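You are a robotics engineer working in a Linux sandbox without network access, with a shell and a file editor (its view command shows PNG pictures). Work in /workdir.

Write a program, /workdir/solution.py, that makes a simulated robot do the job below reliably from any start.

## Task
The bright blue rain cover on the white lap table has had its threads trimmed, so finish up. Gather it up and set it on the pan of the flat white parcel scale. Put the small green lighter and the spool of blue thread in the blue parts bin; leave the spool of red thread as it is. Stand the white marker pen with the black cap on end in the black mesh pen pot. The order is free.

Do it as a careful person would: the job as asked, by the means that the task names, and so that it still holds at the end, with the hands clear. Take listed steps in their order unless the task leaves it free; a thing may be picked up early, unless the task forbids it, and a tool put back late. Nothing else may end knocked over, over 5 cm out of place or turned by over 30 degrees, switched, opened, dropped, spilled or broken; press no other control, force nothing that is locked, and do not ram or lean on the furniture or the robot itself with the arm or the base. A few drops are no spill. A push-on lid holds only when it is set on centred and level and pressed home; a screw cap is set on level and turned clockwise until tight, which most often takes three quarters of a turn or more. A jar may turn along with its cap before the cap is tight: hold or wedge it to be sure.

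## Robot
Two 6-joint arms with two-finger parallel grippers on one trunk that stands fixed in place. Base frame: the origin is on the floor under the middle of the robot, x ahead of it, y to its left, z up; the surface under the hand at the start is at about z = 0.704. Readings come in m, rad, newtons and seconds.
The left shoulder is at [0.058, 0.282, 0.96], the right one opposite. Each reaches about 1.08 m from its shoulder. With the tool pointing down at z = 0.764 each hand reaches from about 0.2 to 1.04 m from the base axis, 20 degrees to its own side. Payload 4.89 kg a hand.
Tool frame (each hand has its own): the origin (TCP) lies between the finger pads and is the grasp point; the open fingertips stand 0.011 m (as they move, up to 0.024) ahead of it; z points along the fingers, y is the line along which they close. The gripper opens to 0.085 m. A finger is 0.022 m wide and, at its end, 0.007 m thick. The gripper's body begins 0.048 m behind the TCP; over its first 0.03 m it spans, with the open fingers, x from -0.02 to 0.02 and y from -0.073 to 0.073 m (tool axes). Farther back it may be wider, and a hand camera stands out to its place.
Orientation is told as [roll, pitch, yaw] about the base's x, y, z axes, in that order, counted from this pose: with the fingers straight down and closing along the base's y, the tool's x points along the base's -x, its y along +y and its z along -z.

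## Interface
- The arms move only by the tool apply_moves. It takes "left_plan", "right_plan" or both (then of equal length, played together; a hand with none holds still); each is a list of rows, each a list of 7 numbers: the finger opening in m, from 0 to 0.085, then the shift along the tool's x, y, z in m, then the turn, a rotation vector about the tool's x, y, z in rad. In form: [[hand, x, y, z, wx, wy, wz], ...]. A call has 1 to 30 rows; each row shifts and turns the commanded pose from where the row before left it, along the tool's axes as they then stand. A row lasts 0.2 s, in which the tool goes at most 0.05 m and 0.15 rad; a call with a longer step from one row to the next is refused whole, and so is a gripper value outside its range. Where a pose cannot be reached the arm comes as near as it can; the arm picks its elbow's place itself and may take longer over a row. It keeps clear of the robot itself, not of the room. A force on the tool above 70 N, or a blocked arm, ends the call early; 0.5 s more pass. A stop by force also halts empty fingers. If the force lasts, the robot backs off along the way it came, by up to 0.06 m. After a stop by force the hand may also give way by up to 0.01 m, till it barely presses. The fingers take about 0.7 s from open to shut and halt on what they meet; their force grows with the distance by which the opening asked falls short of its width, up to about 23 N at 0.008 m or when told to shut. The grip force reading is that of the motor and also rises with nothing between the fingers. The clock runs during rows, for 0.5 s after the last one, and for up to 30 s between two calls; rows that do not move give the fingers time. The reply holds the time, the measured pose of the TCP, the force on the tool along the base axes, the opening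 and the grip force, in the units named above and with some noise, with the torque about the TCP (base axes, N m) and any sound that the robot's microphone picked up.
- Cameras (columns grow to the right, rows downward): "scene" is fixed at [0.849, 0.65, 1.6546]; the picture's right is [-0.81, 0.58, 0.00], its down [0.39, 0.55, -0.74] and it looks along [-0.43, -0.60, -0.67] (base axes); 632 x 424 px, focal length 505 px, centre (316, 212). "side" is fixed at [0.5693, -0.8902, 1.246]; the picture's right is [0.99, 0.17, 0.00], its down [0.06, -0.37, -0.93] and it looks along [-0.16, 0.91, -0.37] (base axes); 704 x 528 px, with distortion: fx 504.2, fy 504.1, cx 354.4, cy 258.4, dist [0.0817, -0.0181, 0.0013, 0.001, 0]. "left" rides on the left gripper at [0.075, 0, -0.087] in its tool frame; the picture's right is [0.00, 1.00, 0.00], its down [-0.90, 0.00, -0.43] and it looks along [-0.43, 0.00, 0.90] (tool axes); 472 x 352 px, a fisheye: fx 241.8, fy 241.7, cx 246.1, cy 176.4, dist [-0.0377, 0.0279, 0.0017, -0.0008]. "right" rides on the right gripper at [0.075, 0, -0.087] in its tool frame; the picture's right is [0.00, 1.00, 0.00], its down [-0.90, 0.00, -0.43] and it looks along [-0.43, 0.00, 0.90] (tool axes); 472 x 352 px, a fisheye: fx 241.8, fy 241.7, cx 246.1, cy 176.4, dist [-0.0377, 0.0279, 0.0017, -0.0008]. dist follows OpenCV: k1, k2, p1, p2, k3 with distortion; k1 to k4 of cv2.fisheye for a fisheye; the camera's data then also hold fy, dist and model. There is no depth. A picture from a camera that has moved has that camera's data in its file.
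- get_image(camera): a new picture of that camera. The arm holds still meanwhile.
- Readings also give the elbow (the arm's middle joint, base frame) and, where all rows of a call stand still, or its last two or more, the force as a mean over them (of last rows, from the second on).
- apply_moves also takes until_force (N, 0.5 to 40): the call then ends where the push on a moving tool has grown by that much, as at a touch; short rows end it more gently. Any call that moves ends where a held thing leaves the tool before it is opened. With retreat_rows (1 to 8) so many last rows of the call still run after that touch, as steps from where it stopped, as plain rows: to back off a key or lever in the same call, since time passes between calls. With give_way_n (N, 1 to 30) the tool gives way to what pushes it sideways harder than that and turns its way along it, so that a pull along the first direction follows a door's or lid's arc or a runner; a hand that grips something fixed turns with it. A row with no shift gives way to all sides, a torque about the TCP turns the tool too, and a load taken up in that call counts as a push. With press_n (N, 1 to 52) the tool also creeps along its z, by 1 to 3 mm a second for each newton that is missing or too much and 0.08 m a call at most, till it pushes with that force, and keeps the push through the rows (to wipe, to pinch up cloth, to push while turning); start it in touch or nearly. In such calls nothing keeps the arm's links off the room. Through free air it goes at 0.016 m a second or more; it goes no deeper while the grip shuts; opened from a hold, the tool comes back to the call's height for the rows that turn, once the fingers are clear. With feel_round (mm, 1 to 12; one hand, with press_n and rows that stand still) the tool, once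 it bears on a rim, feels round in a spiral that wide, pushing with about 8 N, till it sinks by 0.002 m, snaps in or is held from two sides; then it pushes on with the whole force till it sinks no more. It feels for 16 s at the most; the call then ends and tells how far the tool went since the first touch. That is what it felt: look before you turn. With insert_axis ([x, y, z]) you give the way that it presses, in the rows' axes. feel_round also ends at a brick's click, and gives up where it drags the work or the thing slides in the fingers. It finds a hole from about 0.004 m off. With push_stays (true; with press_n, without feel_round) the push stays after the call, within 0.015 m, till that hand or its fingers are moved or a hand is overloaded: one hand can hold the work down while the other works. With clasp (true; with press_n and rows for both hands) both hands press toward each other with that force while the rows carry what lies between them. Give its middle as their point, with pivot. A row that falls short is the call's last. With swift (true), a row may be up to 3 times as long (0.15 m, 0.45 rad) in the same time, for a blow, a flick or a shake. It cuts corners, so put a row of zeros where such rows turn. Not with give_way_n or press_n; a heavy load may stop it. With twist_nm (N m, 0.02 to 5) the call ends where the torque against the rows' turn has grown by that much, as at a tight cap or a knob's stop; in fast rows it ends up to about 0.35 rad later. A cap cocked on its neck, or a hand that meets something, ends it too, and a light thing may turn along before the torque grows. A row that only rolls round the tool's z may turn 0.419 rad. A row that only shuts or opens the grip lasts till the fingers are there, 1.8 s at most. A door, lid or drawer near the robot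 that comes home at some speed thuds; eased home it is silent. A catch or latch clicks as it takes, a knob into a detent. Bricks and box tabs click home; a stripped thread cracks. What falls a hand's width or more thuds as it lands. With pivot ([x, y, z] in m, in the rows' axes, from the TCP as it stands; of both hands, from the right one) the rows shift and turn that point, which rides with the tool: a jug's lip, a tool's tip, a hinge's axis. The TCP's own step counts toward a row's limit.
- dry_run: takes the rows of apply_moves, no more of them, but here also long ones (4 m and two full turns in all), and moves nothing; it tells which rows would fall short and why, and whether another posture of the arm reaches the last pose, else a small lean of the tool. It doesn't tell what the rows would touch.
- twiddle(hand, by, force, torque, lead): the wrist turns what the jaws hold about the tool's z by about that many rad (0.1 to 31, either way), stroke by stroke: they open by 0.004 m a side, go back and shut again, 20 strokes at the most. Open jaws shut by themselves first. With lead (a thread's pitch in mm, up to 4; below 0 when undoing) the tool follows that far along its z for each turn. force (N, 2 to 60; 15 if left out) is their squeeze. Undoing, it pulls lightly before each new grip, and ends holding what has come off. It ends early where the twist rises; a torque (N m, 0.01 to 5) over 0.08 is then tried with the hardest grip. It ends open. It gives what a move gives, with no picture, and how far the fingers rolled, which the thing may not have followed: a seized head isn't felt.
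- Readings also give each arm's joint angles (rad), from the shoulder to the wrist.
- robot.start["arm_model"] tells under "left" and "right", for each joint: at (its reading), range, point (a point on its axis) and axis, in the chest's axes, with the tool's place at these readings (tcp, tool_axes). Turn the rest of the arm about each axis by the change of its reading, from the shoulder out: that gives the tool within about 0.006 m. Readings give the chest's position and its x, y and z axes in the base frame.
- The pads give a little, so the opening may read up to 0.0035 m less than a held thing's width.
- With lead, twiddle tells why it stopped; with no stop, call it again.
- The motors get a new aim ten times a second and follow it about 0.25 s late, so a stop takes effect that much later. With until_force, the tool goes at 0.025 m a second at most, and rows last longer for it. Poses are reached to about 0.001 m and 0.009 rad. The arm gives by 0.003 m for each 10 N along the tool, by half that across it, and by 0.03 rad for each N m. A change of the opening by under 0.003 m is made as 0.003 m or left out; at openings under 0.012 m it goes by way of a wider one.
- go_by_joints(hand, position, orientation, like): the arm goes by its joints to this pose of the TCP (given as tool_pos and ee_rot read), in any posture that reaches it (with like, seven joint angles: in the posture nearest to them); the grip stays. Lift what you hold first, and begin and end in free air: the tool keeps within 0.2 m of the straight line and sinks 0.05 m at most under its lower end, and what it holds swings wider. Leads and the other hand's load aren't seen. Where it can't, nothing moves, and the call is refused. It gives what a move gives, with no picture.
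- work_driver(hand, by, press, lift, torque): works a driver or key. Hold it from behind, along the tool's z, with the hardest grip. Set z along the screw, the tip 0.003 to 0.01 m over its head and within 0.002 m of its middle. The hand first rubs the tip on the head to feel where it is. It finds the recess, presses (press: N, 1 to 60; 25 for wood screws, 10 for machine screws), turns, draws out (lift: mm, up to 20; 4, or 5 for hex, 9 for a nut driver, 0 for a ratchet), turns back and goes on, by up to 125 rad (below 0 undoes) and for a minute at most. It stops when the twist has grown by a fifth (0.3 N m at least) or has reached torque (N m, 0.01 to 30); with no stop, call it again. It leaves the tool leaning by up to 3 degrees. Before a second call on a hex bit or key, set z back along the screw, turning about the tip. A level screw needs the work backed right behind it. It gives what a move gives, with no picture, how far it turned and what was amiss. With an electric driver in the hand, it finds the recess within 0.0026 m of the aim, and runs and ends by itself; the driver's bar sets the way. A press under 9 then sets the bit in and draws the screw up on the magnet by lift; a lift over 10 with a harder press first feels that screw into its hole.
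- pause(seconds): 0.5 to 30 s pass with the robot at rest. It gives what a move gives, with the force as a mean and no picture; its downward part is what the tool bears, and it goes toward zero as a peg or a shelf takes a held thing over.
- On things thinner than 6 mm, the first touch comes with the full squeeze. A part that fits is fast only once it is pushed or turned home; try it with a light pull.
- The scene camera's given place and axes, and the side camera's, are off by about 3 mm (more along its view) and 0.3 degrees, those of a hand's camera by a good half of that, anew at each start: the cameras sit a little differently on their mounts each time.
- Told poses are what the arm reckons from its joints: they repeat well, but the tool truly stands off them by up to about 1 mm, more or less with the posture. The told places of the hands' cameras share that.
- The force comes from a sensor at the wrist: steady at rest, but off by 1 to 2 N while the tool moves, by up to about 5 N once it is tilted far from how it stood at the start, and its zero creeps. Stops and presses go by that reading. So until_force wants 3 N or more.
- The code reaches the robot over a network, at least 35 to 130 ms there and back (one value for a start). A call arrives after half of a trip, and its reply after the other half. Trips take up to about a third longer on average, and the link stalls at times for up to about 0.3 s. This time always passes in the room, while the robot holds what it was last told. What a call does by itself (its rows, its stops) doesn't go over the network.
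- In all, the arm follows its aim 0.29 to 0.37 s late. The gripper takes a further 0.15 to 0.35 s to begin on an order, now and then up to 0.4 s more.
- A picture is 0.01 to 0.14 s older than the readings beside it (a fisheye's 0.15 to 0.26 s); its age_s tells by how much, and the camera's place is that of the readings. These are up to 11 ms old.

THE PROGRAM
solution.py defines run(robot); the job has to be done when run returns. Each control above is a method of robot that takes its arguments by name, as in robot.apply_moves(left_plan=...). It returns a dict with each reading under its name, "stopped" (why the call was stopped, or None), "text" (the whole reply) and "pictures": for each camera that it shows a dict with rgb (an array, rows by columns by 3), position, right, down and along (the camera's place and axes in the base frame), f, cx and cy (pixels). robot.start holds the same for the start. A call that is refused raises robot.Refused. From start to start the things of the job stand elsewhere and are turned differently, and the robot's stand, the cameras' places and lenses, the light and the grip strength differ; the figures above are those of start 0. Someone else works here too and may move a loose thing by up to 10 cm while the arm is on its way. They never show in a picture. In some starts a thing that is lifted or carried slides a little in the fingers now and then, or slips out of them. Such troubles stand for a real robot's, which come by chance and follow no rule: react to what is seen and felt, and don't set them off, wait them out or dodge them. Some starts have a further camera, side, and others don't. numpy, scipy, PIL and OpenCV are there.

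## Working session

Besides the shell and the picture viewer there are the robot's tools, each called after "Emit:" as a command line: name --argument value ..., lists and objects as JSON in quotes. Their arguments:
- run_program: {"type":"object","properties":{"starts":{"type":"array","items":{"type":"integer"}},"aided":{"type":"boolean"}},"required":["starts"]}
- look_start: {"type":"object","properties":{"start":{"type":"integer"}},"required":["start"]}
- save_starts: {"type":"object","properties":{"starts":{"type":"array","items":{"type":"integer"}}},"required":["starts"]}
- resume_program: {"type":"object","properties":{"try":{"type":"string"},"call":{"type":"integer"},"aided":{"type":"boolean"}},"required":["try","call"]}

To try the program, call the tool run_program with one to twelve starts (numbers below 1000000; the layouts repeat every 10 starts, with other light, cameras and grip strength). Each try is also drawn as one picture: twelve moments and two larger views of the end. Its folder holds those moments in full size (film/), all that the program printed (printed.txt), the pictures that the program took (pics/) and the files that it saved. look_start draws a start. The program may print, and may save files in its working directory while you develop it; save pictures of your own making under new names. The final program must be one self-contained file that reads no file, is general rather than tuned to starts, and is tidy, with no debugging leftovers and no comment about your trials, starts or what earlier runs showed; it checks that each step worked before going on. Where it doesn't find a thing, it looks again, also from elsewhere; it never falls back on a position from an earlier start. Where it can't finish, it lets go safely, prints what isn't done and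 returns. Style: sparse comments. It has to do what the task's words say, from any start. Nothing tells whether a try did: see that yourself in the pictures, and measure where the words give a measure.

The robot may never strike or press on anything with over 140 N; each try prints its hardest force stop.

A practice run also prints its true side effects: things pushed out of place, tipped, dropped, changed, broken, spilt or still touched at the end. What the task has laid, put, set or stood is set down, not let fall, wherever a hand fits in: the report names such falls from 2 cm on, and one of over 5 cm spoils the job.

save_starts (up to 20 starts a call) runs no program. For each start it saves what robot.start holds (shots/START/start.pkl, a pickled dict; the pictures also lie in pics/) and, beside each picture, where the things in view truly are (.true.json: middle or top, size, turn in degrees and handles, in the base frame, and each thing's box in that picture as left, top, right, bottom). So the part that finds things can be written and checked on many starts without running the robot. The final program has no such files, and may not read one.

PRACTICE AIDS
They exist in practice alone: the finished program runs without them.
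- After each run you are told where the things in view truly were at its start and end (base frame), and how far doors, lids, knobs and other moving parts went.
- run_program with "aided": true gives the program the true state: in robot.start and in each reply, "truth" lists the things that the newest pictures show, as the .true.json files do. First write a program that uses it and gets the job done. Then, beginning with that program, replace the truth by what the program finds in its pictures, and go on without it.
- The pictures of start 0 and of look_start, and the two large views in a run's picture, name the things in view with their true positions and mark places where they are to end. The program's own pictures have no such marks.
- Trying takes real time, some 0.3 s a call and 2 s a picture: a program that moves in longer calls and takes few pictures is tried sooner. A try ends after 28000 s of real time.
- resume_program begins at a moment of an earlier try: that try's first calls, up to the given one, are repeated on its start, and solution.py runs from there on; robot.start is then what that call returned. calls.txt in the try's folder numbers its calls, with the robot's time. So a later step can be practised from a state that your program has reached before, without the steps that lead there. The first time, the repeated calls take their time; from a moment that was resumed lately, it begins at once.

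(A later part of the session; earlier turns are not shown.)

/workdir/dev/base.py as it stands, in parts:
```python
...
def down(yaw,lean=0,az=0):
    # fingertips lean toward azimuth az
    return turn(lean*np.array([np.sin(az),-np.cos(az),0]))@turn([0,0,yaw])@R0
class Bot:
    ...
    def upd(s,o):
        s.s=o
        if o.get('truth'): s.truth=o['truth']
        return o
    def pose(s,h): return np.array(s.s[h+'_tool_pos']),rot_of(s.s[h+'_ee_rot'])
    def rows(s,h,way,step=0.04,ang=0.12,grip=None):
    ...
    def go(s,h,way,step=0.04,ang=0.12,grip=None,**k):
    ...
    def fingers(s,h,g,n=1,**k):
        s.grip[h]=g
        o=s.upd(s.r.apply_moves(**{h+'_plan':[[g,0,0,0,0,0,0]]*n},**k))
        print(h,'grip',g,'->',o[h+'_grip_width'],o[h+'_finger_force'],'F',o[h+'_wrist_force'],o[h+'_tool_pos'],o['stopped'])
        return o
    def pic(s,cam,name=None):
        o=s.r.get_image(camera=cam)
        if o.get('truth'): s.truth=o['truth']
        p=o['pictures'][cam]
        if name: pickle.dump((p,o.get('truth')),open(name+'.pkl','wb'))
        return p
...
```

View /workdir/runs/003_start6/film.png

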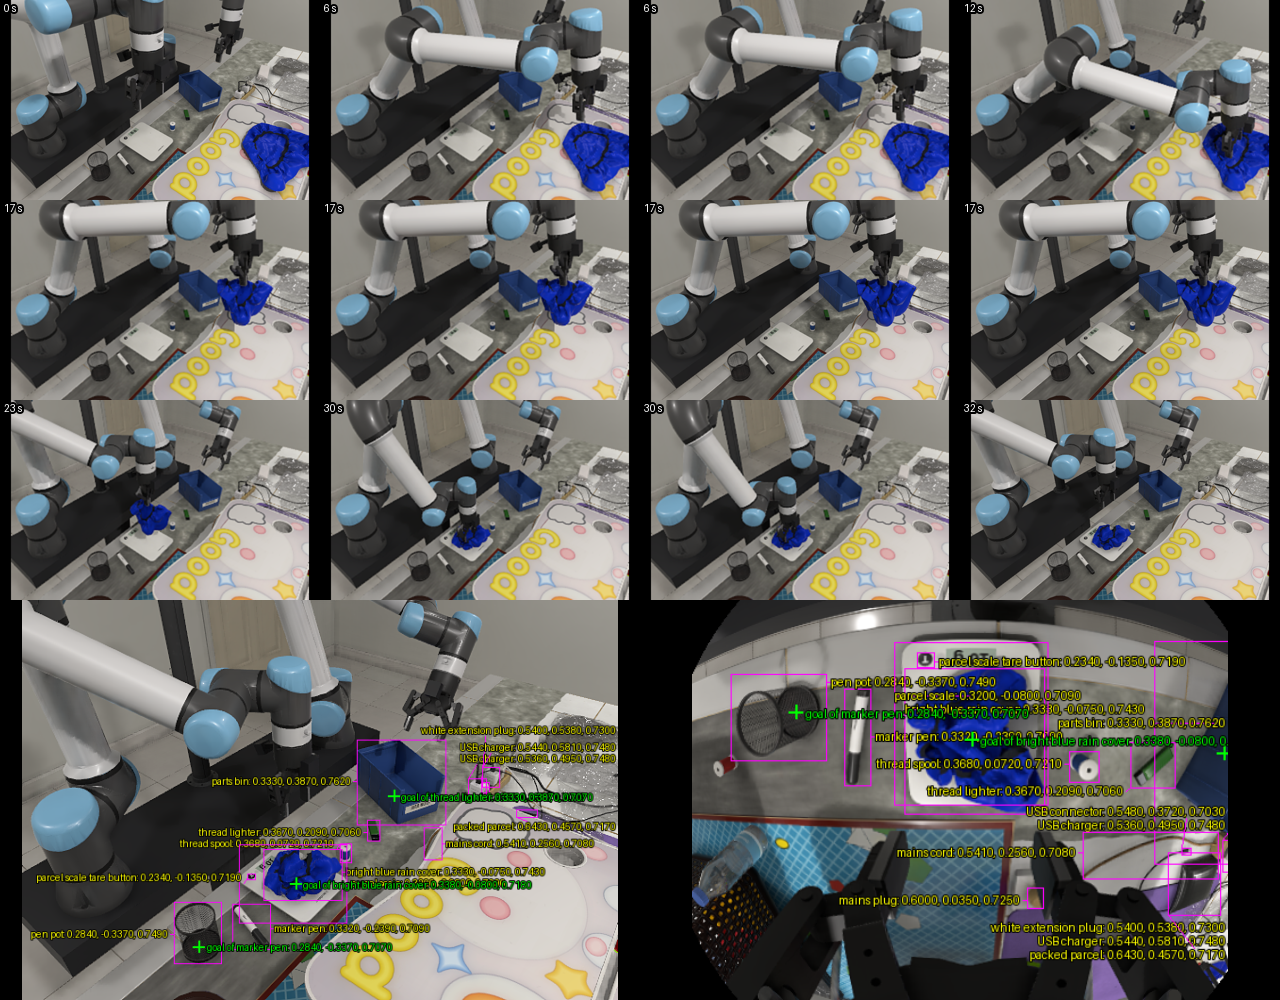

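```bash
cd /workdir && cat > dev/mm.py <<'E'
import sys,cv2,numpy as np
# mm.py out ncols scale files...
out=sys.argv[1];nc=int(sys.argv[2]);sc=float(sys.argv[3])
ims=[]
for f in sys.argv[4:]:
    im=cv2.imread(f); im=cv2.resize(im,None,fx=sc*472/im.shape[1],fy=sc*472/im.shape[1],interpolation=cv2.INTER_AREA if sc*472<im.shape[1] else cv2.INTER_CUBIC)
    cv2.putText(im,f.split('/')[-1][:-4],(3,14),0,0.5,(0,255,255),1); ims.append(im)
H=max(i.shape[0] for i in ims);W=max(i.shape[1] for i in ims)
nr=(len(ims)+nc-1)//nc
M=np.zeros((nr*H,nc*W,3),np.uint8)
for k,i in enumerate(ims): M[k//nc*H:k//nc*H+i.shape[0],k%nc*W:k%nc*W+i.shape[1]]=i
cv2.imwrite(out,M)
E
P=runs/003_start6/pics; python3 dev/mm.py dev/m1.png 3 1 $P/006_right.png $P/009_right.png $P/013_right.png $P/016_left.png $P/018_side.png $P/022_left.png $P/026_left.png $P/030_left.png $P/031_right.png; grep -E "^(right|left) (t|grip) |STOP" runs/003_start6/printed.txt | head -8; grep -E "stopped|touch|push" runs/003_start6/printed.txt | cut -c1-200 | tail -3
```

```text
left t 3.5 pos [0.4496 0.3499 1.1498] err [-0.0004 -0.0001 -0.0002] F [-0.3, -0.6, -0.7] w 0.0852 0.0 []
right t 6.5 pos [ 0.7738 -0.0161  1.0998] err [-0.0002  0.0009 -0.0002] F [-0.4, -0.1, -0.2] w 0.0852 0.1 []
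right t 8.1 pos [ 0.8346 -0.0182  0.9995] err [ 0.0006 -0.0012 -0.0005] F [0.7, 0.0, -0.5] w 0.0852 0.1 []
STOP stopped in row 2 (right hand): the force on the tool changed by as much as was asked; the commanded pose now lies on the row's line, as far along as the tool got
right t 10.4 pos [ 0.8341 -0.0173  0.968 ] err [ 0.0001 -0.0003  0.013 ] F [0.2, 0.2, 1.5] w 0.0852 0.9 []
right t 11.6 pos [ 0.8338 -0.0171  0.9762] err [-0.0003  0.0002 -0.0008] F [0.6, -0.5, -0.7] w 0.0852 0.0 []
right grip 0.0 -> 0.0015 32.1 F [-0.6, -0.1, 2.0] [0.8334, -0.017, 0.9777] None
right t 17.2 pos [ 0.6854 -0.0176  1.1803] err [ 0.0014 -0.0006  0.0003] F [0.8, -0.2, -0.8] w 0.0015 31.9 []
{'stopped': None, 'text': 'right hand would fall short: row 1 (row 1: joint 3 at its end (1 is at the shoulder); short by 0.302 m and 0.0 rad; no clear posture reaches the last pose from here)', 'righ
STOP stopped in row 2 (right hand): the force on the tool changed by as much as was asked; the commanded pose now lies on the row's line, as far along as the tool got
stopped in row 2 (right hand): the force on the tool changed by as much as was asked; the commanded pose now lies on the row's line, as far along as the tool got
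```

View /workdir/dev/m1.png

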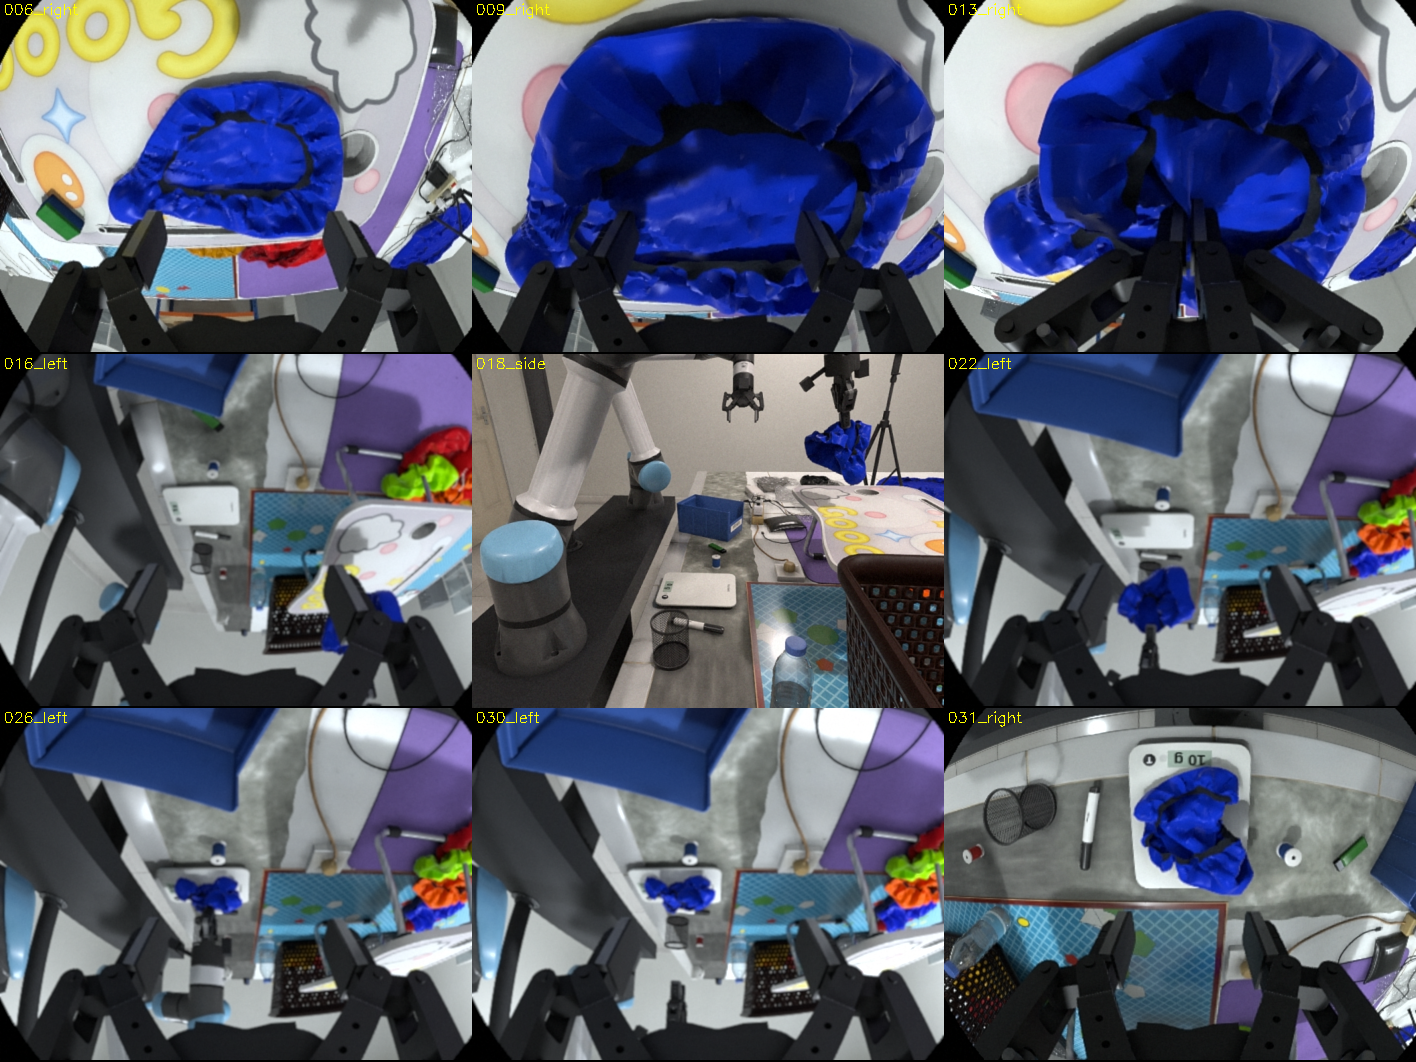

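```bash
cd /workdir && cat > dev/e2.py <<'E'
def look_pose(cam,at,yaw):
    # tool pose that puts the hand camera at cam, aimed at `at`
    d=np.array(at,float)-cam; d/=np.linalg.norm(d)
    r=np.array([-np.sin(yaw),np.cos(yaw),0]); r-=d*(r@d); r/=np.linalg.norm(r)
    dn=np.cross(d,r)
    C=np.array([r,dn,d]).T; T=np.array([[0,1,0],[-.902,0,-.432],[-.432,0,.902]]).T
    R=C@T.T
    return np.array(cam)-R@[0.075,0,-0.087],R
def run(robot):
    b=Bot(robot)
    b.go('left',[((0.45,0.3,1.2),down(0))]); b.go('right',[((0.45,-0.1,1.12),down(0))])
    p,R=look_pose(np.array([0.45,0.2,1.2]),[0.45,-0.1,1.18],-np.pi/2)
    b.go('left',[((0.45,0.2,1.15),down(-np.pi/2)),(p,R)])
    n=0
    for yaw in (0,np.pi/2):
        b.go('right',[((0.45,-0.1,1.12),down(yaw))])
        for g in ((0.085,0.024) if yaw==0 else (0.024,0.04,0.085,0.0)):
            b.fingers('right',g,2)
            P=b.pic('left'); pickle.dump((P,b.pose('right'),g),open(f'h{n}.pkl','wb')); n+=1
            P=b.pic('right'); pickle.dump((P,b.pose('right'),g),open(f'g{n}.pkl','wb'))
E
cat dev/base.py dev/e2.py > solution.py
```

```text
(no output)
```

Emit:
run_program --starts '[3]' --aided true

```text
start 3: the program ran to its end; ended at 23 s after 23 calls; force stops 0; side effects: none; picture: runs/004_start3/film.png
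truly, at the start (base frame, m): marker pen middle [0.446, -0.174, 0.71], turned -8.0 degrees; pen pot middle [0.313, -0.485, 0.749], turned 1.0 degrees; thread spool middle [0.45, 0.206, 0.721], turned -176.0 degrees; parts bin middle [0.335, 0.388, 0.762], turned -61.0 degrees; thread lighter middle [0.299, 0.186, 0.706], turned 160.0 degrees; bright blue rain cover middle [0.894, 0.033, 0.96], its own corners (two of the hem, then the upper outer ends) [[0.809, 0.12, 0.967], [0.803, -0.018, 0.959], [0.954, -0.12, 0.971], [0.999, 0.147, 0.959]], the middle of its top edge [0.983, 0.017, 0.953], 90% lying open; parcel scale pan top [0.388, -0.03, 0.718], turned -90.0 degrees; bottle cap middle [0.558, -0.458, 0.891], turned 110.0 degrees; lap table middle [0.852, -0.051, 0.931], turned -90.0 degrees; mains cord middle [0.591, 0.306, 0.708]; USB connector middle [0.598, 0.422, 0.703], turned 91.0 degrees
truly, at the end (base frame, m): marker pen middle [0.446, -0.174, 0.71], turned -8.0 degrees; pen pot middle [0.313, -0.485, 0.749], turned 1.0 degrees; thread spool middle [0.45, 0.206, 0.721], turned -176.0 degrees; parts bin middle [0.335, 0.388, 0.762], turned -61.0 degrees; thread lighter middle [0.299, 0.186, 0.706], turned 160.0 degrees; bright blue rain cover middle [0.894, 0.033, 0.96], its own corners (two of the hem, then the upper outer ends) [[0.809, 0.12, 0.967], [0.803, -0.018, 0.959], [0.954, -0.12, 0.971], [0.999, 0.147, 0.959]], the middle of its top edge [0.983, 0.017, 0.953], 90% lying open; parcel scale pan top [0.388, -0.03, 0.718], turned -90.0 degrees; parcel scale middle [0.37, -0.03, 0.709], turned -90.0 degrees; parcel scale tare button middle [0.284, -0.085, 0.719], slid to -0.0 (shut 0.0, open 0.002); bottle cap middle [0.558, -0.458,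 0.891], turned 110.0 degrees; lap table middle [0.852, -0.051, 0.931], turned -90.0 degrees
truly, parts that move: parcel scale tare button slides from 0 (shut) to 2 (open) mm: -0 at the start, -0 to -0 on the way, -0 at the end
left t 1.3 pos [0.4494 0.3004 1.1996] err [-0.0006  0.0004 -0.0004] F [-0.1, -0.2, -0.6] w 0.085 0.1 []
right t 2.6 pos [ 0.4496 -0.1     1.1203] err [-0.0004  0.      0.0003] F [0.3, 0.0, -0.1] w 0.085 0.0 []
left t 8.1 pos [0.4501 0.0884 1.2226] err [ 0.0001  0.001  -0.    ] F [-0.5, 2.0, -0.1] w 0.085 0.2 []
right t 9.0 pos [ 0.4501 -0.1002  1.1194] err [ 0.0001 -0.0002 -0.0006] F [0.0, 0.0, -0.3] w 0.085 0.0 []
right grip 0.085 -> 0.085 0.1 F [-0.2, -0.2, -0.4] [0.4502, -0.1002, 1.1195] None
right grip 0.024 -> 0.0242 0.1 F [-0.2, 0.1, -0.6] [0.4502, -0.1002, 1.1195] None
right t 16.0 pos [ 0.4501 -0.1     1.1197] err [ 0.0001  0.     -0.0003] F [-0.3, -0.2, -0.3] w 0.0242 0.0 []
right grip 0.024 -> 0.0242 0.1 F [-0.1, -0.2, 0.0] [0.4501, -0.1, 1.1197] None
right grip 0.04 -> 0.0402 0.1 F [-0.2, -0.2, -0.1] [0.4501, -0.1, 1.1197] None
right grip 0.085 -> 0.085 0.0 F [-0.1, -0.1, 0.0] [0.4501, -0.1, 1.1197] None
right grip 0.0 -> 0.0 25.5 F [-0.2, -0.1, -0.2] [0.4501, -0.1, 1.1197] None
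```

```bash
cd /workdir && cat > dev/cam.py <<'E'
import numpy as np,cv2
def project(P,X):
    X=np.asarray(X,float)-P['position']
    x,y,z=X@P['right'],X@P['down'],X@P['along']
    d=P.get('dist')
    if P.get('model')=='fisheye':
        r=np.hypot(x,y)+1e-9; t=np.arctan2(r,z); t2=t*t
        k=t*(1+t2*(d[0]+t2*(d[1]+t2*(d[2]+t2*d[3]))))/r
        u,v=x*k,y*k
    else:
        z=np.maximum(z,1e-3);u,v=x/z,y/z
        if d is not None:
            r2=np.minimum(u*u+v*v,1.5); k=1+r2*(d[0]+r2*(d[1]+r2*d[4]))
            u,v=u*k+2*d[2]*u*v+d[3]*(r2+2*u*u),v*k+d[2]*(r2+2*v*v)+2*d[3]*u*v
    return np.stack([P['cx']+P['f']*u,P['cy']+P.get('fy',P['f'])*v],-1)
def ortho(P,o,ex,ey,n,m,img=None):
    g=np.asarray(o)+np.arange(m)[None,:,None]*np.asarray(ey)+np.arange(n)[:,None,None]*np.asarray(ex)
    uv=project(P,g).astype(np.float32)
    return cv2.remap(P['rgb'] if img is None else img,uv[...,0],uv[...,1],cv2.INTER_LINEAR)
E
cat > dev/t1.py <<'E'
import pickle,sys;sys.path.insert(0,'dev')
from cam import *
ims=[]
for n in (1,2,3,4):
    P,(p,R),g=pickle.load(open(f'runs/004_start3/h{n}.pkl','rb'))
    lat=R[:,0] if n<2 else R[:,1]
    s=0.0006
    im=ortho(P,p-0.2*R[:,2]-0.12*lat,R[:,2]*s,lat*s,400,400)[:,:,::-1]
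    im=(255*(im/255.)**0.55).astype(np.uint8)
    for k in range(-12,13,2):
        c=int(round((k/100+0.12)/s)); im[::3,min(c,399)]=(0,255,0) if k else (0,0,255)
    for k in range(-20,4,2):
        c=int(round((k/100+0.2)/s)); im[c,::3]=(0,255,0) if k%10 else (0,0,255)
    ims.append(im)
cv2.imwrite('dev/m1.png',np.hstack(ims))
E
python3 dev/t1.py
```

```text
(no output)
```

View /workdir/dev/m1.png

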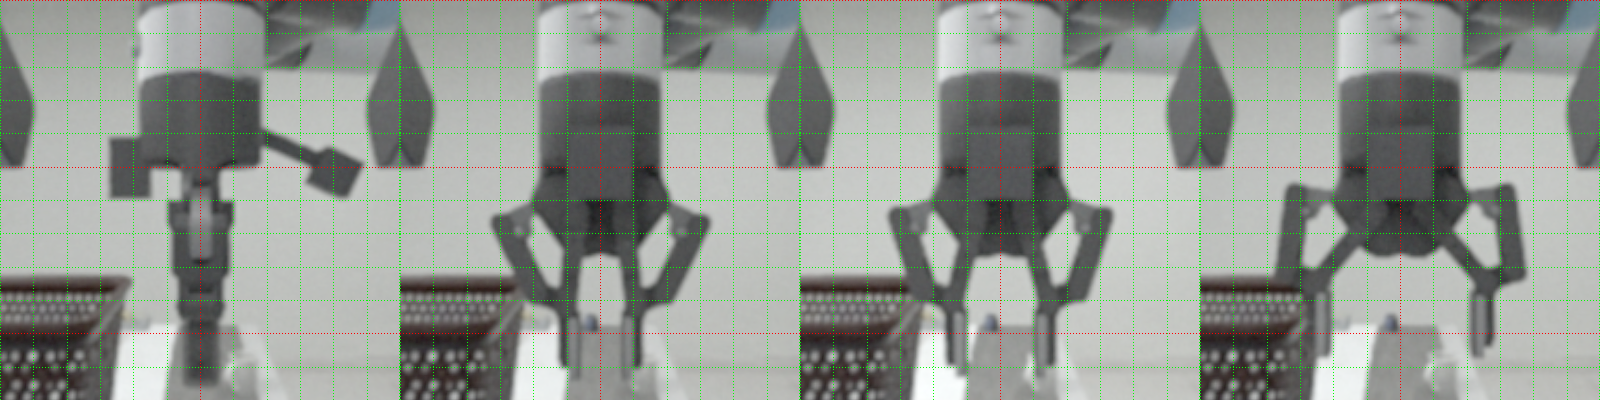

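```bash
cd /workdir && cat > dev/e3.py <<'E'
import builtins
def run(robot):
    b=Bot(robot); rng=np.random.default_rng(int(robot.start['pictures']['scene']['f']*10))
    pr=builtins.print; builtins.print=lambda *a,**k:None
    D={'start':robot.start,'survey':[],'close':{}}; T={}
    def note():
        for t in b.truth: T[(t['name'],round(t.get('centre',t.get('top'))[1],1) if 'spool' in t['name'] else 0)]=t
    def snap(h):
        P=b.pic(h); note(); P['hand']=h; P['pose']=b.pose(h); P['width']=b.s[h+'_grip_width']; P['q']={k:b.s[k+'_joint angles'] for k in('left','right')}; P['truth']=b.truth; return P
    def both(l,r):
        a=b.rows('left',l,0.048,0.14);c=b.rows('right',r,0.048,0.14);n=max(len(a),len(c))
        a+=[[0.085,0,0,0,0,0,0]]*(n-len(a));c+=[[0.085,0,0,0,0,0,0]]*(n-len(c))
        b.upd(robot.apply_moves(left_plan=a,right_plan=c))
    note()
    both([((0.32,0.2,1.18),down(0))],[((0.32,-0.2,1.18),down(0))]); D['survey']+=[snap('left'),snap('right')]
    both([((0.66,0.2,1.24),down(0,0.25))],[((0.66,-0.2,1.24),down(0,0.25))]); D['survey']+=[snap('left'),snap('right')]
    both([((0.45,0.48,1.2),down(0))],[((0.45,-0.48,1.2),down(0))]); D['survey']+=[snap('left'),snap('right')]
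    get=lambda n:[t for k,t in T.items() if k[0]==n]
    sp=max(get('thread spool'),key=lambda t:t['centre'][1])
    for h,items in (('left',[('bin',get('parts bin')[0],1.0),('lighter',get('thread lighter')[0],0.9),('spool',sp,0.9),('scale',get('parcel scale pan')[0],0.98)]),('right',[('marker',get('marker pen')[0],0.92),('pot',get('pen pot')[0],0.96),('cover',get('bright blue rain cover')[0],1.14)])):
        for name,t,z in items:
            c=np.array(t.get('centre',t.get('top')))
            az=np.arctan2(c[1]-(0.42 if h=='left' else -0.42),c[0]-0.06)
            yaw=az*0.5+rng.uniform(-0.6,0.6); p=np.array([c[0],c[1],z])+rng.normal(0,0.012,3)*[1,1,0]
            R=down(yaw)
            if name=='cover': p[:2]-=0.07*np.array([np.cos(az),np.sin(az)]); R=down(az,0.4,az)
            cur=b.pose(h)[0]
            way=[((p[0],p[1],max(z,min(cur[2],1.1))),R),(p,R)]
            if name=='cover': way=[((cur[0],cur[1],1.14),None)]+way
            b.go(h,way,0.048,0.14); D['close'][name]=snap(h)
        cur=b.pose(h)[0]
        if h=='left': b.go(h,[((cur[0],cur[1],1.1),None),((0.45,0.48,1.2),down(0))],0.048,0.14)
    D['truth']=list(T.values()); pickle.dump(D,open('data.pkl','wb')); builtins.print=pr
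E
cat dev/base.py dev/e3.py > solution.py
```

```text
(no output)
```

Emit:
run_program --starts '[20,21,22,23,24,25,26,27,28,29]' --aided true

```text
start 20: the program ran to its end; ended at 30 s after 24 calls; force stops 0; side effects: none; picture: runs/005_start20/film.png
truly, at the start (base frame, m): marker pen middle [0.442, -0.176, 0.709], turned -145.0 degrees; pen pot middle [0.363, -0.311, 0.749], turned 115.0 degrees; thread spool middle [0.29, 0.085, 0.721], turned 9.0 degrees; parts bin middle [0.324, 0.344, 0.762], turned 161.0 degrees; thread lighter middle [0.416, 0.15, 0.706], turned 51.0 degrees; bright blue rain cover middle [0.894, 0.033, 0.96], its own corners (two of the hem, then the upper outer ends) [[0.809, 0.119, 0.967], [0.803, -0.018, 0.959], [0.954, -0.12, 0.971], [0.999, 0.147, 0.959]], the middle of its top edge [0.983, 0.017, 0.953], 90% lying open; parcel scale pan top [0.388, -0.03, 0.718], turned -90.0 degrees; bottle cap middle [0.558, -0.458, 0.891], turned 110.0 degrees; lap table middle [0.852, -0.051, 0.931], turned -90.0 degrees
truly, at the end (base frame, m): marker pen middle [0.442, -0.176, 0.709], turned -145.0 degrees; pen pot middle [0.363, -0.311, 0.749], turned 115.0 degrees; thread spool middle [0.29, 0.085, 0.721], turned 9.0 degrees; parts bin middle [0.324, 0.344, 0.762], turned 161.0 degrees; thread lighter middle [0.416, 0.15, 0.706], turned 51.0 degrees; bright blue rain cover middle [0.894, 0.033, 0.96], its own corners (two of the hem, then the upper outer ends) [[0.809, 0.119, 0.967], [0.803, -0.018, 0.959], [0.954, -0.12, 0.971], [0.999, 0.147, 0.959]], the middle of its top edge [0.983, 0.017, 0.953], 90% lying open; parcel scale pan top [0.388, -0.03, 0.718], turned -90.0 degrees; lap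 table middle [0.852, -0.051, 0.931], turned -90.0 degrees; scouring sponge middle [0.968, -0.249, 0.963]; left folding leg middle [0.85, 0.182, 0.774], turned to -0.0 degrees (shut 0.0, open 96.0); mains plug middle [0.65, 0.085, 0.725], turned -90.0 degrees
truly, parts that move: parcel scale tare button slides from 0 (shut) to 2 (open) mm: -0 at the start, -0 to -0 on the way, -0 at the end; left folding leg turns from 0 (shut) to 96 (open) degrees: -0 at the start, -0 to -0 on the way, -0 at the end; right folding leg turns from 0 (shut) to 96 (open) degrees: -0 at the start, -0 to -0 on the way, -0 at the end

start 21: the program ran to its end; ended at 31 s after 24 calls; force stops 0; side effects: none; picture: runs/005_start21/film.png
truly, at the start (base frame, m): marker pen middle [0.38, -0.305, 0.709], turned -108.0 degrees; pen pot middle [0.272, -0.41, 0.749], turned -47.0 degrees; thread spool middle [0.49, 0.333, 0.721], turned 127.0 degrees; parts bin middle [0.326, 0.391, 0.762], turned 6.0 degrees; thread lighter middle [0.303, 0.175, 0.706], turned 90.0 degrees; bright blue rain cover middle [0.894, 0.033, 0.96], its own corners (two of the hem, then the upper outer ends) [[0.809, 0.12, 0.967], [0.803, -0.018, 0.959], [0.954, -0.12, 0.971], [0.999, 0.147, 0.959]], the middle of its top edge [0.983, 0.017, 0.953], 90% lying open; parcel scale pan top [0.388, -0.03, 0.718], turned -90.0 degrees; lap table middle [0.852, -0.051, 0.931], turned -90.0 degrees; bottle cap middle [0.558, -0.458, 0.891], turned 110.0 degrees
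truly, at the end (base frame, m): marker pen middle [0.38, -0.305, 0.709], turned -108.0 degrees; pen pot middle [0.272, -0.41, 0.749], turned -47.0 degrees; thread spool middle [0.49, 0.333, 0.721], turned 127.0 degrees; parts bin middle [0.326, 0.391, 0.762], turned 6.0 degrees; thread lighter middle [0.303, 0.175, 0.706], turned 90.0 degrees; bright blue rain cover middle [0.894, 0.033, 0.96], its own corners (two of the hem, then the upper outer ends) [[0.809, 0.12, 0.967], [0.803, -0.018, 0.959], [0.954, -0.12, 0.971], [0.999, 0.147, 0.959]], the middle of its top edge [0.983, 0.017, 0.953], 90% lying open; parcel scale pan top [0.388, -0.03, 0.718], turned -90.0 degrees; lap table middle [0.852, -0.051, 0.931], turned -90.0 degrees; scouring sponge middle [0.969, -0.248, 0.963]; left folding leg middle [0.85, 0.183, 0.774], turned to -0.0 degrees (shut 0.0, open 96.0)
truly, parts that move: parcel scale tare button slides from 0 (shut) to 2 (open) mm: -0 at the start, -0 to -0 on the way, -0 at the end; left folding leg turns from 0 (shut) to 96 (open) degrees: -0 at the start, -0 to -0 on the way, -0 at the end

start 22: the program ran to its end; ended at 31 s after 24 calls; force stops 0; side effects: none; picture: runs/005_start22/film.png
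truly, at the start (base frame, m): marker pen middle [0.291, -0.248, 0.709], turned 121.0 degrees; pen pot middle [0.278, -0.386, 0.749], turned -44.0 degrees; thread spool middle [0.333, 0.101, 0.721], turned -167.0 degrees; parts bin middle [0.295, 0.328, 0.763], turned 53.0 degrees; thread lighter middle [0.256, 0.138, 0.706], turned -21.0 degrees; bright blue rain cover middle [0.844, -0.017, 0.96], its own corners (two of the hem, then the upper outer ends) [[0.759, 0.07, 0.967], [0.753, -0.068, 0.959], [0.904, -0.17, 0.971], [0.949, 0.097, 0.959]], the middle of its top edge [0.933, -0.033, 0.953], 90% lying open; parcel scale pan top [0.338, -0.08, 0.718], turned -90.0 degrees; bottle cap middle [0.508, -0.508, 0.891], turned 110.0 degrees; parcel scale tare button middle [0.234, -0.135, 0.719], slid to -0.0 (shut 0.0, open 0.002); parcel scale middle [0.32, -0.08, 0.709], turned -90.0 degrees; mains cord middle [0.541, 0.256, 0.708]; water bottle middle [0.508, -0.508, 0.799], turned 110.0 degrees; thread spool middle [0.35, -0.52, 0.721], turned -90.0 degrees; USB connector middle [0.548, 0.372, 0.703], turned 91.0 degrees; USB charger middle [0.536, 0.496, 0.748], turned -95.0 degrees; white extension plug middle [0.54, 0.538, 0.73], turned -95.0 degrees
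truly, at the end (base frame, m): marker pen middle [0.291, -0.248, 0.709], turned 121.0 degrees; pen pot middle [0.278, -0.386, 0.749], turned -44.0 degrees; thread spool middle [0.333, 0.101, 0.721], turned -167.0 degrees; parts bin middle [0.295, 0.328, 0.763], turned 53.0 degrees; thread lighter middle [0.256, 0.138, 0.706], turned -21.0 degrees; bright blue rain cover middle [0.844, -0.017, 0.96], its own corners (two of the hem, then the upper outer ends) [[0.759, 0.07, 0.967], [0.753, -0.068, 0.959], [0.904, -0.17, 0.971], [0.949, 0.097, 0.959]], the middle of its top edge [0.933, -0.033, 0.953], 90% lying open; parcel scale pan top [0.338, -0.08, 0.718], turned -90.0 degrees; lap table middle [0.802, -0.101, 0.931], turned -90.0 degrees; scouring sponge middle [0.919, -0.298, 0.963]; left folding leg middle [0.8, 0.133, 0.774], turned to -0.0 degrees (shut 0.0, open 96.0); mains plug middle [0.6, 0.035, 0.725], turned -90.0 degrees
truly, parts that move: parcel scale tare button slides from 0 (shut) to 2 (open) mm: -0 at the start, -0 to -0 on the way, -0 at the end; left folding leg turns from 0 (shut) to 96 (open) degrees: -0 at the start, -0 to -0 on the way, -0 at the end

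start 23: the program ran to its end; ended at 33 s after 24 calls; force stops 0; side effects: none; picture: runs/005_start23/film.png
truly, at the start (base frame, m): marker pen middle [0.446, -0.174, 0.71], turned -8.0 degrees; pen pot middle [0.313, -0.485, 0.749], turned 1.0 degrees; thread spool middle [0.45, 0.206, 0.721], turned -176.0 degrees; parts bin middle [0.335, 0.388, 0.762], turned -61.0 degrees; thread lighter middle [0.299, 0.186, 0.706], turned 160.0 degrees; bright blue rain cover middle [0.894, 0.033, 0.96], its own corners (two of the hem, then the upper outer ends) [[0.809, 0.119, 0.967], [0.803, -0.018, 0.959], [0.954, -0.12, 0.971], [0.999, 0.147, 0.959]], the middle of its top edge [0.983, 0.017, 0.953], 90% lying open; parcel scale pan top [0.388, -0.03, 0.718], turned -90.0 degrees; bottle cap middle [0.558, -0.458, 0.891], turned 110.0 degrees; lap table middle [0.852, -0.051, 0.931], turned -90.0 degrees; USB charger middle [0.586, 0.545, 0.748], turned -95.0 degrees; water bottle middle [0.558, -0.458, 0.799], turned 110.0 degrees
truly, at the end (base frame, m): marker pen middle [0.446, -0.174, 0.71], turned -8.0 degrees; pen pot middle [0.313, -0.485, 0.749], turned 1.0 degrees; thread spool middle [0.45, 0.206, 0.721], turned -176.0 degrees; parts bin middle [0.335, 0.388, 0.762], turned -61.0 degrees; thread lighter middle [0.299, 0.186, 0.706], turned 160.0 degrees; bright blue rain cover middle [0.894, 0.033, 0.96], its own corners (two of the hem, then the upper outer ends) [[0.809, 0.119, 0.967], [0.803, -0.018, 0.959], [0.954, -0.12, 0.971], [0.999, 0.147, 0.959]], the middle of its top edge [0.983, 0.017, 0.953], 90% lying open; parcel scale pan top [0.388, -0.03, 0.718], turned -90.0 degrees; lap table middle [0.852, -0.051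, 0.931], turned -90.0 degrees; scouring sponge middle [0.968, -0.249, 0.963]; left folding leg middle [0.85, 0.182, 0.774], turned to -0.0 degrees (shut 0.0, open 96.0)
truly, parts that move: parcel scale tare button slides from 0 (shut) to 2 (open) mm: -0 at the start, -0 to -0 on the way, -0 at the end; left folding leg turns from 0 (shut) to 96 (open) degrees: -0 at the start, -0 to -0 on the way, -0 at the end; right folding leg turns from 0 (shut) to 96 (open) degrees: -0 at the start, -0 to -0 on the way, -0 at the end

start 24: the program ran to its end; ended at 31 s after 24 calls; force stops 0; side effects: none; picture: runs/005_start24/film.png
truly, at the start (base frame, m): marker pen middle [0.359, -0.058, 0.709], turned -100.0 degrees; pen pot middle [0.359, -0.216, 0.749], turned 153.0 degrees; thread spool middle [0.675, 0.373, 0.721], turned -43.0 degrees; parts bin middle [0.873, 0.337, 0.762], turned -38.0 degrees; thread lighter middle [0.685, 0.254, 0.706], turned -152.0 degrees; bright blue rain cover middle [0.938, -0.255, 0.96], its own corners (two of the hem, then the upper outer ends) [[0.939, -0.134, 0.967], [0.838, -0.227, 0.959], [0.872, -0.406, 0.971], [1.093, -0.249, 0.959]], the middle of its top edge [0.99, -0.33, 0.953], 90% lying open; parcel scale pan top [0.536, 0.058, 0.718], turned -135.0 degrees; lap table middle [0.849, -0.285, 0.931], turned -135.0 degrees; bottle cap middle [0.354, -0.365, 0.891], turned 65.0 degrees; scouring sponge middle [0.792, -0.507, 0.963]; right folding leg middle [0.684, -0.447, 0.774], turned to -0.0 degrees (shut 0.0, open 96.0); water bottle middle [0.354, -0.365, 0.799], turned 65.0 degrees
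truly, at the end (base frame, m): marker pen middle [0.359, -0.058, 0.709], turned -100.0 degrees; pen pot middle [0.359, -0.216, 0.749], turned 153.0 degrees; thread spool middle [0.675, 0.373, 0.721], turned -43.0 degrees; parts bin middle [0.873, 0.337, 0.762], turned -38.0 degrees; thread lighter middle [0.685, 0.254, 0.706], turned -152.0 degrees; bright blue rain cover middle [0.938, -0.255, 0.96], its own corners (two of the hem, then the upper outer ends) [[0.939, -0.134, 0.967], [0.838, -0.227, 0.959], [0.872, -0.406, 0.971], [1.093, -0.249, 0.959]], the middle of its top edge [0.99, -0.33, 0.953], 90% lying open; parcel scale pan top [0.536, 0.058, 0.718], turned -135.0 degrees; lap table middle [0.849, -0.285, 0.931], turned -135.0 degrees; scouring sponge middle [0.792, -0.507, 0.963]; left folding leg middle [1.013, -0.119, 0.774], turned to -0.0 degrees (shut 0.0, open 96.0); right folding leg middle [0.684, -0.447, 0.774], turned to -0.0 degrees (shut 0.0, open 96.0)
truly, parts that move: right folding leg turns from 0 (shut) to 96 (open) degrees: -0 at the start, -0 to -0 on the way, -0 at the end; parcel scale tare button slides from 0 (shut) to 2 (open) mm: -0 at the start, -0 to -0 on the way, -0 at the end; left folding leg turns from 0 (shut) to 96 (open) degrees: -0 at the start, -0 to -0 on the way, -0 at the end

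start 25: the program ran to its end; ended at 30 s after 24 calls; force stops 0; side effects: none; picture: runs/005_start25/film.png
truly, at the start (base frame, m): marker pen middle [0.32, -0.011, 0.709], turned 54.0 degrees; pen pot middle [0.355, -0.131, 0.749], turned 169.0 degrees; thread spool middle [0.615, 0.325, 0.721], turned -142.0 degrees; parts bin middle [0.818, 0.403, 0.762], turned 158.0 degrees; thread lighter middle [0.556, 0.273, 0.706], turned 72.0 degrees; bright blue rain cover middle [0.938, -0.255, 0.96], its own corners (two of the hem, then the upper outer ends) [[0.94, -0.134, 0.967], [0.838, -0.227, 0.959], [0.872, -0.405, 0.971], [1.093, -0.249, 0.959]], the middle of its top edge [0.99, -0.33, 0.953], 90% lying open; parcel scale pan top [0.536, 0.058, 0.718], turned -135.0 degrees; bottle cap middle [0.354, -0.365, 0.891], turned 65.0 degrees; lap table middle [0.849, -0.285, 0.931], turned -135.0 degrees; parcel scale middle [0.523, 0.071, 0.709], turned -135.0 degrees; water bottle middle [0.354, -0.365, 0.799], turned 65.0 degrees
truly, at the end (base frame, m): marker pen middle [0.32, -0.011, 0.709], turned 54.0 degrees; pen pot middle [0.355, -0.131, 0.749], turned 169.0 degrees; thread spool middle [0.615, 0.325, 0.721], turned -142.0 degrees; parts bin middle [0.818, 0.403, 0.762], turned 158.0 degrees; thread lighter middle [0.556, 0.273, 0.706], turned 72.0 degrees; bright blue rain cover middle [0.938, -0.255, 0.96], its own corners (two of the hem, then the upper outer ends) [[0.94, -0.134, 0.967], [0.838, -0.227, 0.959], [0.872, -0.405, 0.971], [1.093, -0.249, 0.959]], the middle of its top edge [0.99, -0.33, 0.953], 90% lying open; parcel scale pan top [0.536, 0.058, 0.718], turned -135.0 degrees; lap table middle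 [0.849, -0.285, 0.931], turned -135.0 degrees; scouring sponge middle [0.792, -0.507, 0.963]; left folding leg middle [1.013, -0.118, 0.774], turned to -0.0 degrees (shut 0.0, open 96.0); right folding leg middle [0.684, -0.447, 0.774], turned to -0.0 degrees (shut 0.0, open 96.0)
truly, parts that move: parcel scale tare button slides from 0 (shut) to 2 (open) mm: -0 at the start, -0 to -0 on the way, -0 at the end; left folding leg turns from 0 (shut) to 96 (open) degrees: -0 at the start, -0 to -0 on the way, -0 at the end; right folding leg turns from 0 (shut) to 96 (open) degrees: -0 at the start, -0 to -0 on the way, -0 at the end

start 26: the program ran to its end; ended at 32 s after 24 calls; force stops 0; side effects: none; picture: runs/005_start26/film.png
truly, at the start (base frame, m): marker pen middle [0.332, -0.239, 0.709], turned -15.0 degrees; pen pot middle [0.284, -0.337, 0.749], turned 84.0 degrees; thread spool middle [0.368, 0.072, 0.721], turned 167.0 degrees; parts bin middle [0.333, 0.387, 0.762], turned 65.0 degrees; thread lighter middle [0.367, 0.209, 0.706], turned 133.0 degrees; bright blue rain cover middle [0.844, -0.017, 0.96], its own corners (two of the hem, then the upper outer ends) [[0.759, 0.069, 0.967], [0.753, -0.068, 0.959], [0.904, -0.17, 0.971], [0.949, 0.097, 0.959]], the middle of its top edge [0.933, -0.033, 0.953], 90% lying open; parcel scale pan top [0.338, -0.08, 0.718], turned -90.0 degrees; lap table middle [0.802, -0.101, 0.931], turned -90.0 degrees; scouring sponge middle [0.918, -0.299, 0.963]; bottle cap middle [0.508, -0.508, 0.891], turned 110.0 degrees; right folding leg middle [0.8, -0.333, 0.774], turned to -0.0 degrees (shut 0.0, open 96.0); water bottle middle [0.508, -0.508, 0.799], turned 110.0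 degrees; mains cord middle [0.541, 0.256, 0.708]; USB charger middle [0.536, 0.495, 0.748], turned -95.0 degrees; USB connector middle [0.548, 0.372, 0.703], turned 90.0 degrees; left folding leg middle [0.8, 0.132, 0.774], turned to -0.0 degrees (shut 0.0, open 96.0)
truly, at the end (base frame, m): marker pen middle [0.332, -0.239, 0.709], turned -15.0 degrees; pen pot middle [0.284, -0.337, 0.749], turned 84.0 degrees; thread spool middle [0.368, 0.072, 0.721], turned 167.0 degrees; parts bin middle [0.333, 0.387, 0.762], turned 65.0 degrees; thread lighter middle [0.367, 0.209, 0.706], turned 133.0 degrees; bright blue rain cover middle [0.844, -0.017, 0.96], its own corners (two of the hem, then the upper outer ends) [[0.759, 0.069, 0.967], [0.753, -0.068, 0.959], [0.904, -0.17, 0.971], [0.949, 0.097, 0.959]], the middle of its top edge [0.933, -0.033, 0.953], 90% lying open; parcel scale pan top [0.338, -0.08, 0.718], turned -90.0 degrees; lap table middle [0.802, -0.101, 0.931], turned -90.0 degrees; scouring sponge middle [0.918, -0.299, 0.963]; left folding leg middle [0.8, 0.132, 0.774], turned to -0.0 degrees (shut 0.0, open 96.0)
truly, parts that move: right folding leg turns from 0 (shut) to 96 (open) degrees: -0 at the start, -0 to -0 on the way, -0 at the end; left folding leg turns from 0 (shut) to 96 (open) degrees: -0 at the start, -0 to -0 on the way, -0 at the end; parcel scale tare button slides from 0 (shut) to 2 (open) mm: -0 at the start, -0 to -0 on the way, -0 at the end

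start 27: the program ran to its end; ended at 30 s after 24 calls; force stops 0; side effects: none; picture: runs/005_start27/film.png
truly, at the start (base frame, m): marker pen middle [0.277, -0.141, 0.709], turned 76.0 degrees; pen pot middle [0.477, -0.153, 0.749], turned -103.0 degrees; thread spool middle [0.75, 0.348, 0.721], turned 37.0 degrees; parts bin middle [0.934, 0.401, 0.762], turned 169.0 degrees; thread lighter middle [0.815, 0.119, 0.706], turned 45.0 degrees; bright blue rain cover middle [1.009, -0.255, 0.96], its own corners (two of the hem, then the upper outer ends) [[1.01, -0.134, 0.967], [0.909, -0.227, 0.959], [0.943, -0.406, 0.971], [1.164, -0.249, 0.959]], the middle of its top edge [1.061, -0.33, 0.953], 90% lying open; parcel scale pan top [0.607, 0.058, 0.718], turned -135.0 degrees; bottle cap middle [0.424, -0.365, 0.891], turned 65.0 degrees; parcel scale tare button middle [0.494, 0.093, 0.719], slid to -0.0 (shut 0.0, open 0.002); water bottle middle [0.424, -0.365, 0.799], turned 65.0 degrees; parcel scale middle [0.594, 0.071, 0.709], turned -135.0 degrees
truly, at the end (base frame, m): marker pen middle [0.277, -0.141, 0.709], turned 76.0 degrees; pen pot middle [0.477, -0.153, 0.749], turned -103.0 degrees; thread spool middle [0.75, 0.348, 0.721], turned 37.0 degrees; parts bin middle [0.934, 0.401, 0.762], turned 169.0 degrees; thread lighter middle [0.815, 0.119, 0.706], turned 45.0 degrees; bright blue rain cover middle [1.009, -0.255, 0.96], its own corners (two of the hem, then the upper outer ends) [[1.01, -0.134, 0.967], [0.909, -0.227, 0.959], [0.943, -0.406, 0.971], [1.164, -0.249, 0.959]], the middle of its top edge [1.061, -0.33, 0.953], 90% lying open; parcel scale pan top [0.607, 0.058, 0.718], turned -135.0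 degrees; lap table middle [0.92, -0.285, 0.931], turned -135.0 degrees; scouring sponge middle [0.863, -0.507, 0.963]; left folding leg middle [1.084, -0.119, 0.774], turned to -0.0 degrees (shut 0.0, open 96.0)
truly, parts that move: parcel scale tare button slides from 0 (shut) to 2 (open) mm: -0 at the start, -0 to -0 on the way, -0 at the end; left folding leg turns from 0 (shut) to 96 (open) degrees: -0 at the start, -0 to -0 on the way, -0 at the end; right folding leg turns from 0 (shut) to 96 (open) degrees: -0 at the start, -0 to -0 on the way, -0 at the end

start 28: the program ran to its end; ended at 33 s after 24 calls; force stops 0; side effects: none; picture: runs/005_start28/film.png
truly, at the start (base frame, m): marker pen middle [0.377, -0.217, 0.709], turned 127.0 degrees; pen pot middle [0.27, -0.109, 0.749], turned 45.0 degrees; thread spool middle [0.689, 0.016, 0.721], turned -118.0 degrees; parts bin middle [0.856, 0.279, 0.762], turned -3.0 degrees; thread lighter middle [0.575, 0.192, 0.706], turned -14.0 degrees; bright blue rain cover middle [0.938, -0.326, 0.96], its own corners (two of the hem, then the upper outer ends) [[0.939, -0.205, 0.967], [0.838, -0.298, 0.959], [0.872, -0.476, 0.971], [1.093, -0.32, 0.959]], the middle of its top edge [0.99, -0.4, 0.953], 90% lying open; parcel scale pan top [0.536, -0.013, 0.718], turned -135.0 degrees; bottle cap middle [0.354, -0.436, 0.891], turned 65.0 degrees; lap table middle [0.849, -0.356, 0.931], turned -135.0 degrees; water bottle middle [0.354, -0.436, 0.799], turned 65.0 degrees
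truly, at the end (base frame, m): marker pen middle [0.377, -0.217, 0.709], turned 127.0 degrees; pen pot middle [0.27, -0.109, 0.749], turned 45.0 degrees; thread spool middle [0.689, 0.016, 0.721], turned -118.0 degrees; parts bin middle [0.856, 0.279, 0.762], turned -3.0 degrees; thread lighter middle [0.575, 0.192, 0.706], turned -14.0 degrees; bright blue rain cover middle [0.938, -0.326, 0.96], its own corners (two of the hem, then the upper outer ends) [[0.939, -0.205, 0.967], [0.838, -0.298, 0.959], [0.872, -0.476, 0.971], [1.093, -0.32, 0.959]], the middle of its top edge [0.99, -0.4, 0.953], 90% lying open; parcel scale pan top [0.536, -0.013, 0.718], turned -135.0 degrees; lap table middle [0.849, -0.356, 0.931], turned -135.0 degrees; scouring sponge middle [0.792, -0.578, 0.963]; left folding leg middle [1.013, -0.189, 0.774], turned to -0.0 degrees (shut 0.0, open 96.0); right folding leg middle [0.684, -0.518, 0.774], turned to -0.0 degrees (shut 0.0, open 96.0)
truly, parts that move: parcel scale tare button slides from 0 (shut) to 2 (open) mm: -0 at the start, -0 to -0 on the way, -0 at the end; left folding leg turns from 0 (shut) to 96 (open) degrees: -0 at the start, -0 to -0 on the way, -0 at the end; right folding leg turns from 0 (shut) to 96 (open) degrees: -0 at the start, -0 to -0 on the way, -0 at the end

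start 29: the program ran to its end; ended at 29 s after 24 calls; force stops 0; side effects: none; picture: runs/005_start29/film.png
truly, at the start (base frame, m): marker pen middle [0.344, -0.091, 0.709], turned -134.0 degrees; pen pot middle [0.226, -0.112, 0.749], turned 39.0 degrees; thread spool middle [0.65, 0.146, 0.721], turned 26.0 degrees; parts bin middle [0.798, 0.346, 0.762], turned -139.0 degrees; thread lighter middle [0.652, 0.282, 0.706], turned -76.0 degrees; bright blue rain cover middle [0.938, -0.255, 0.96], its own corners (two of the hem, then the upper outer ends) [[0.939, -0.134, 0.967], [0.838, -0.227, 0.959], [0.872, -0.406, 0.971], [1.093, -0.249, 0.959]], the middle of its top edge [0.99, -0.33, 0.953], 90% lying open; parcel scale pan top [0.536, 0.058, 0.718], turned -135.0 degrees; bottle cap middle [0.354, -0.365, 0.891], turned 65.0 degrees; lap table middle [0.849, -0.285, 0.931], turned -135.0 degrees; water bottle middle [0.354, -0.365, 0.799], turned 65.0 degrees
truly, at the end (base frame, m): marker pen middle [0.344, -0.091, 0.709], turned -134.0 degrees; pen pot middle [0.226, -0.112, 0.749], turned 39.0 degrees; thread spool middle [0.65, 0.146, 0.721], turned 26.0 degrees; parts bin middle [0.798, 0.346, 0.762], turned -139.0 degrees; thread lighter middle [0.652, 0.282, 0.706], turned -76.0 degrees; bright blue rain cover middle [0.938, -0.255, 0.96], its own corners (two of the hem, then the upper outer ends) [[0.939, -0.134, 0.967], [0.838, -0.227, 0.959], [0.872, -0.406, 0.971], [1.093, -0.249, 0.959]], the middle of its top edge [0.99, -0.33, 0.953], 90% lying open; parcel scale pan top [0.536, 0.058, 0.718], turned -135.0 degrees; lap table middle [0.849, -0.285, 0.931], turned -135.0 degrees; scouring sponge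 middle [0.792, -0.507, 0.963]; left folding leg middle [1.013, -0.119, 0.774], turned to -0.0 degrees (shut 0.0, open 96.0); right folding leg middle [0.684, -0.447, 0.774], turned to -0.0 degrees (shut 0.0, open 96.0)
truly, parts that move: parcel scale tare button slides from 0 (shut) to 2 (open) mm: -0 at the start, -0 to -0 on the way, -0 at the end; left folding leg turns from 0 (shut) to 96 (open) degrees: -0 at the start, -0 to -0 on the way, -0 at the end; right folding leg turns from 0 (shut) to 96 (open) degrees: -0 at the start, -0 to -0 on the way, -0 at the end
```

```bash
ls /workdir/runs
```

```text
002_start7
003_start6
004_start3
005_start20
005_start21
005_start22
005_start23
005_start24
005_start25
005_start26
005_start27
005_start28
005_start29
```

```bash
cd /workdir && cat > dev/t2.py <<'E'
import pickle,sys;sys.path.insert(0,'dev')
from cam import *
rows=[]
for name,z,half in (('marker',0.712,0.1),('pot',0.75,0.1),('lighter',0.712,0.06),('spool',0.743,0.06),('scale',0.718,0.16),('bin',0.825,0.19)):
    ims=[]
    for s in range(20,30):
        D=pickle.load(open(f'runs/005_start{s}/data.pkl','rb'))
        P=D['close'][name]; c=P['pose'][0]; r=2*half/150
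        ims.append(ortho(P,[c[0]+half,c[1]+half,z],[-r,0,0],[0,-r,0],150,150)[:,:,::-1])
    rows.append(np.hstack(ims))
cv2.imwrite('dev/m1.png',np.vstack(rows))
E
python3 dev/t2.py
```

```text
(no output)
```

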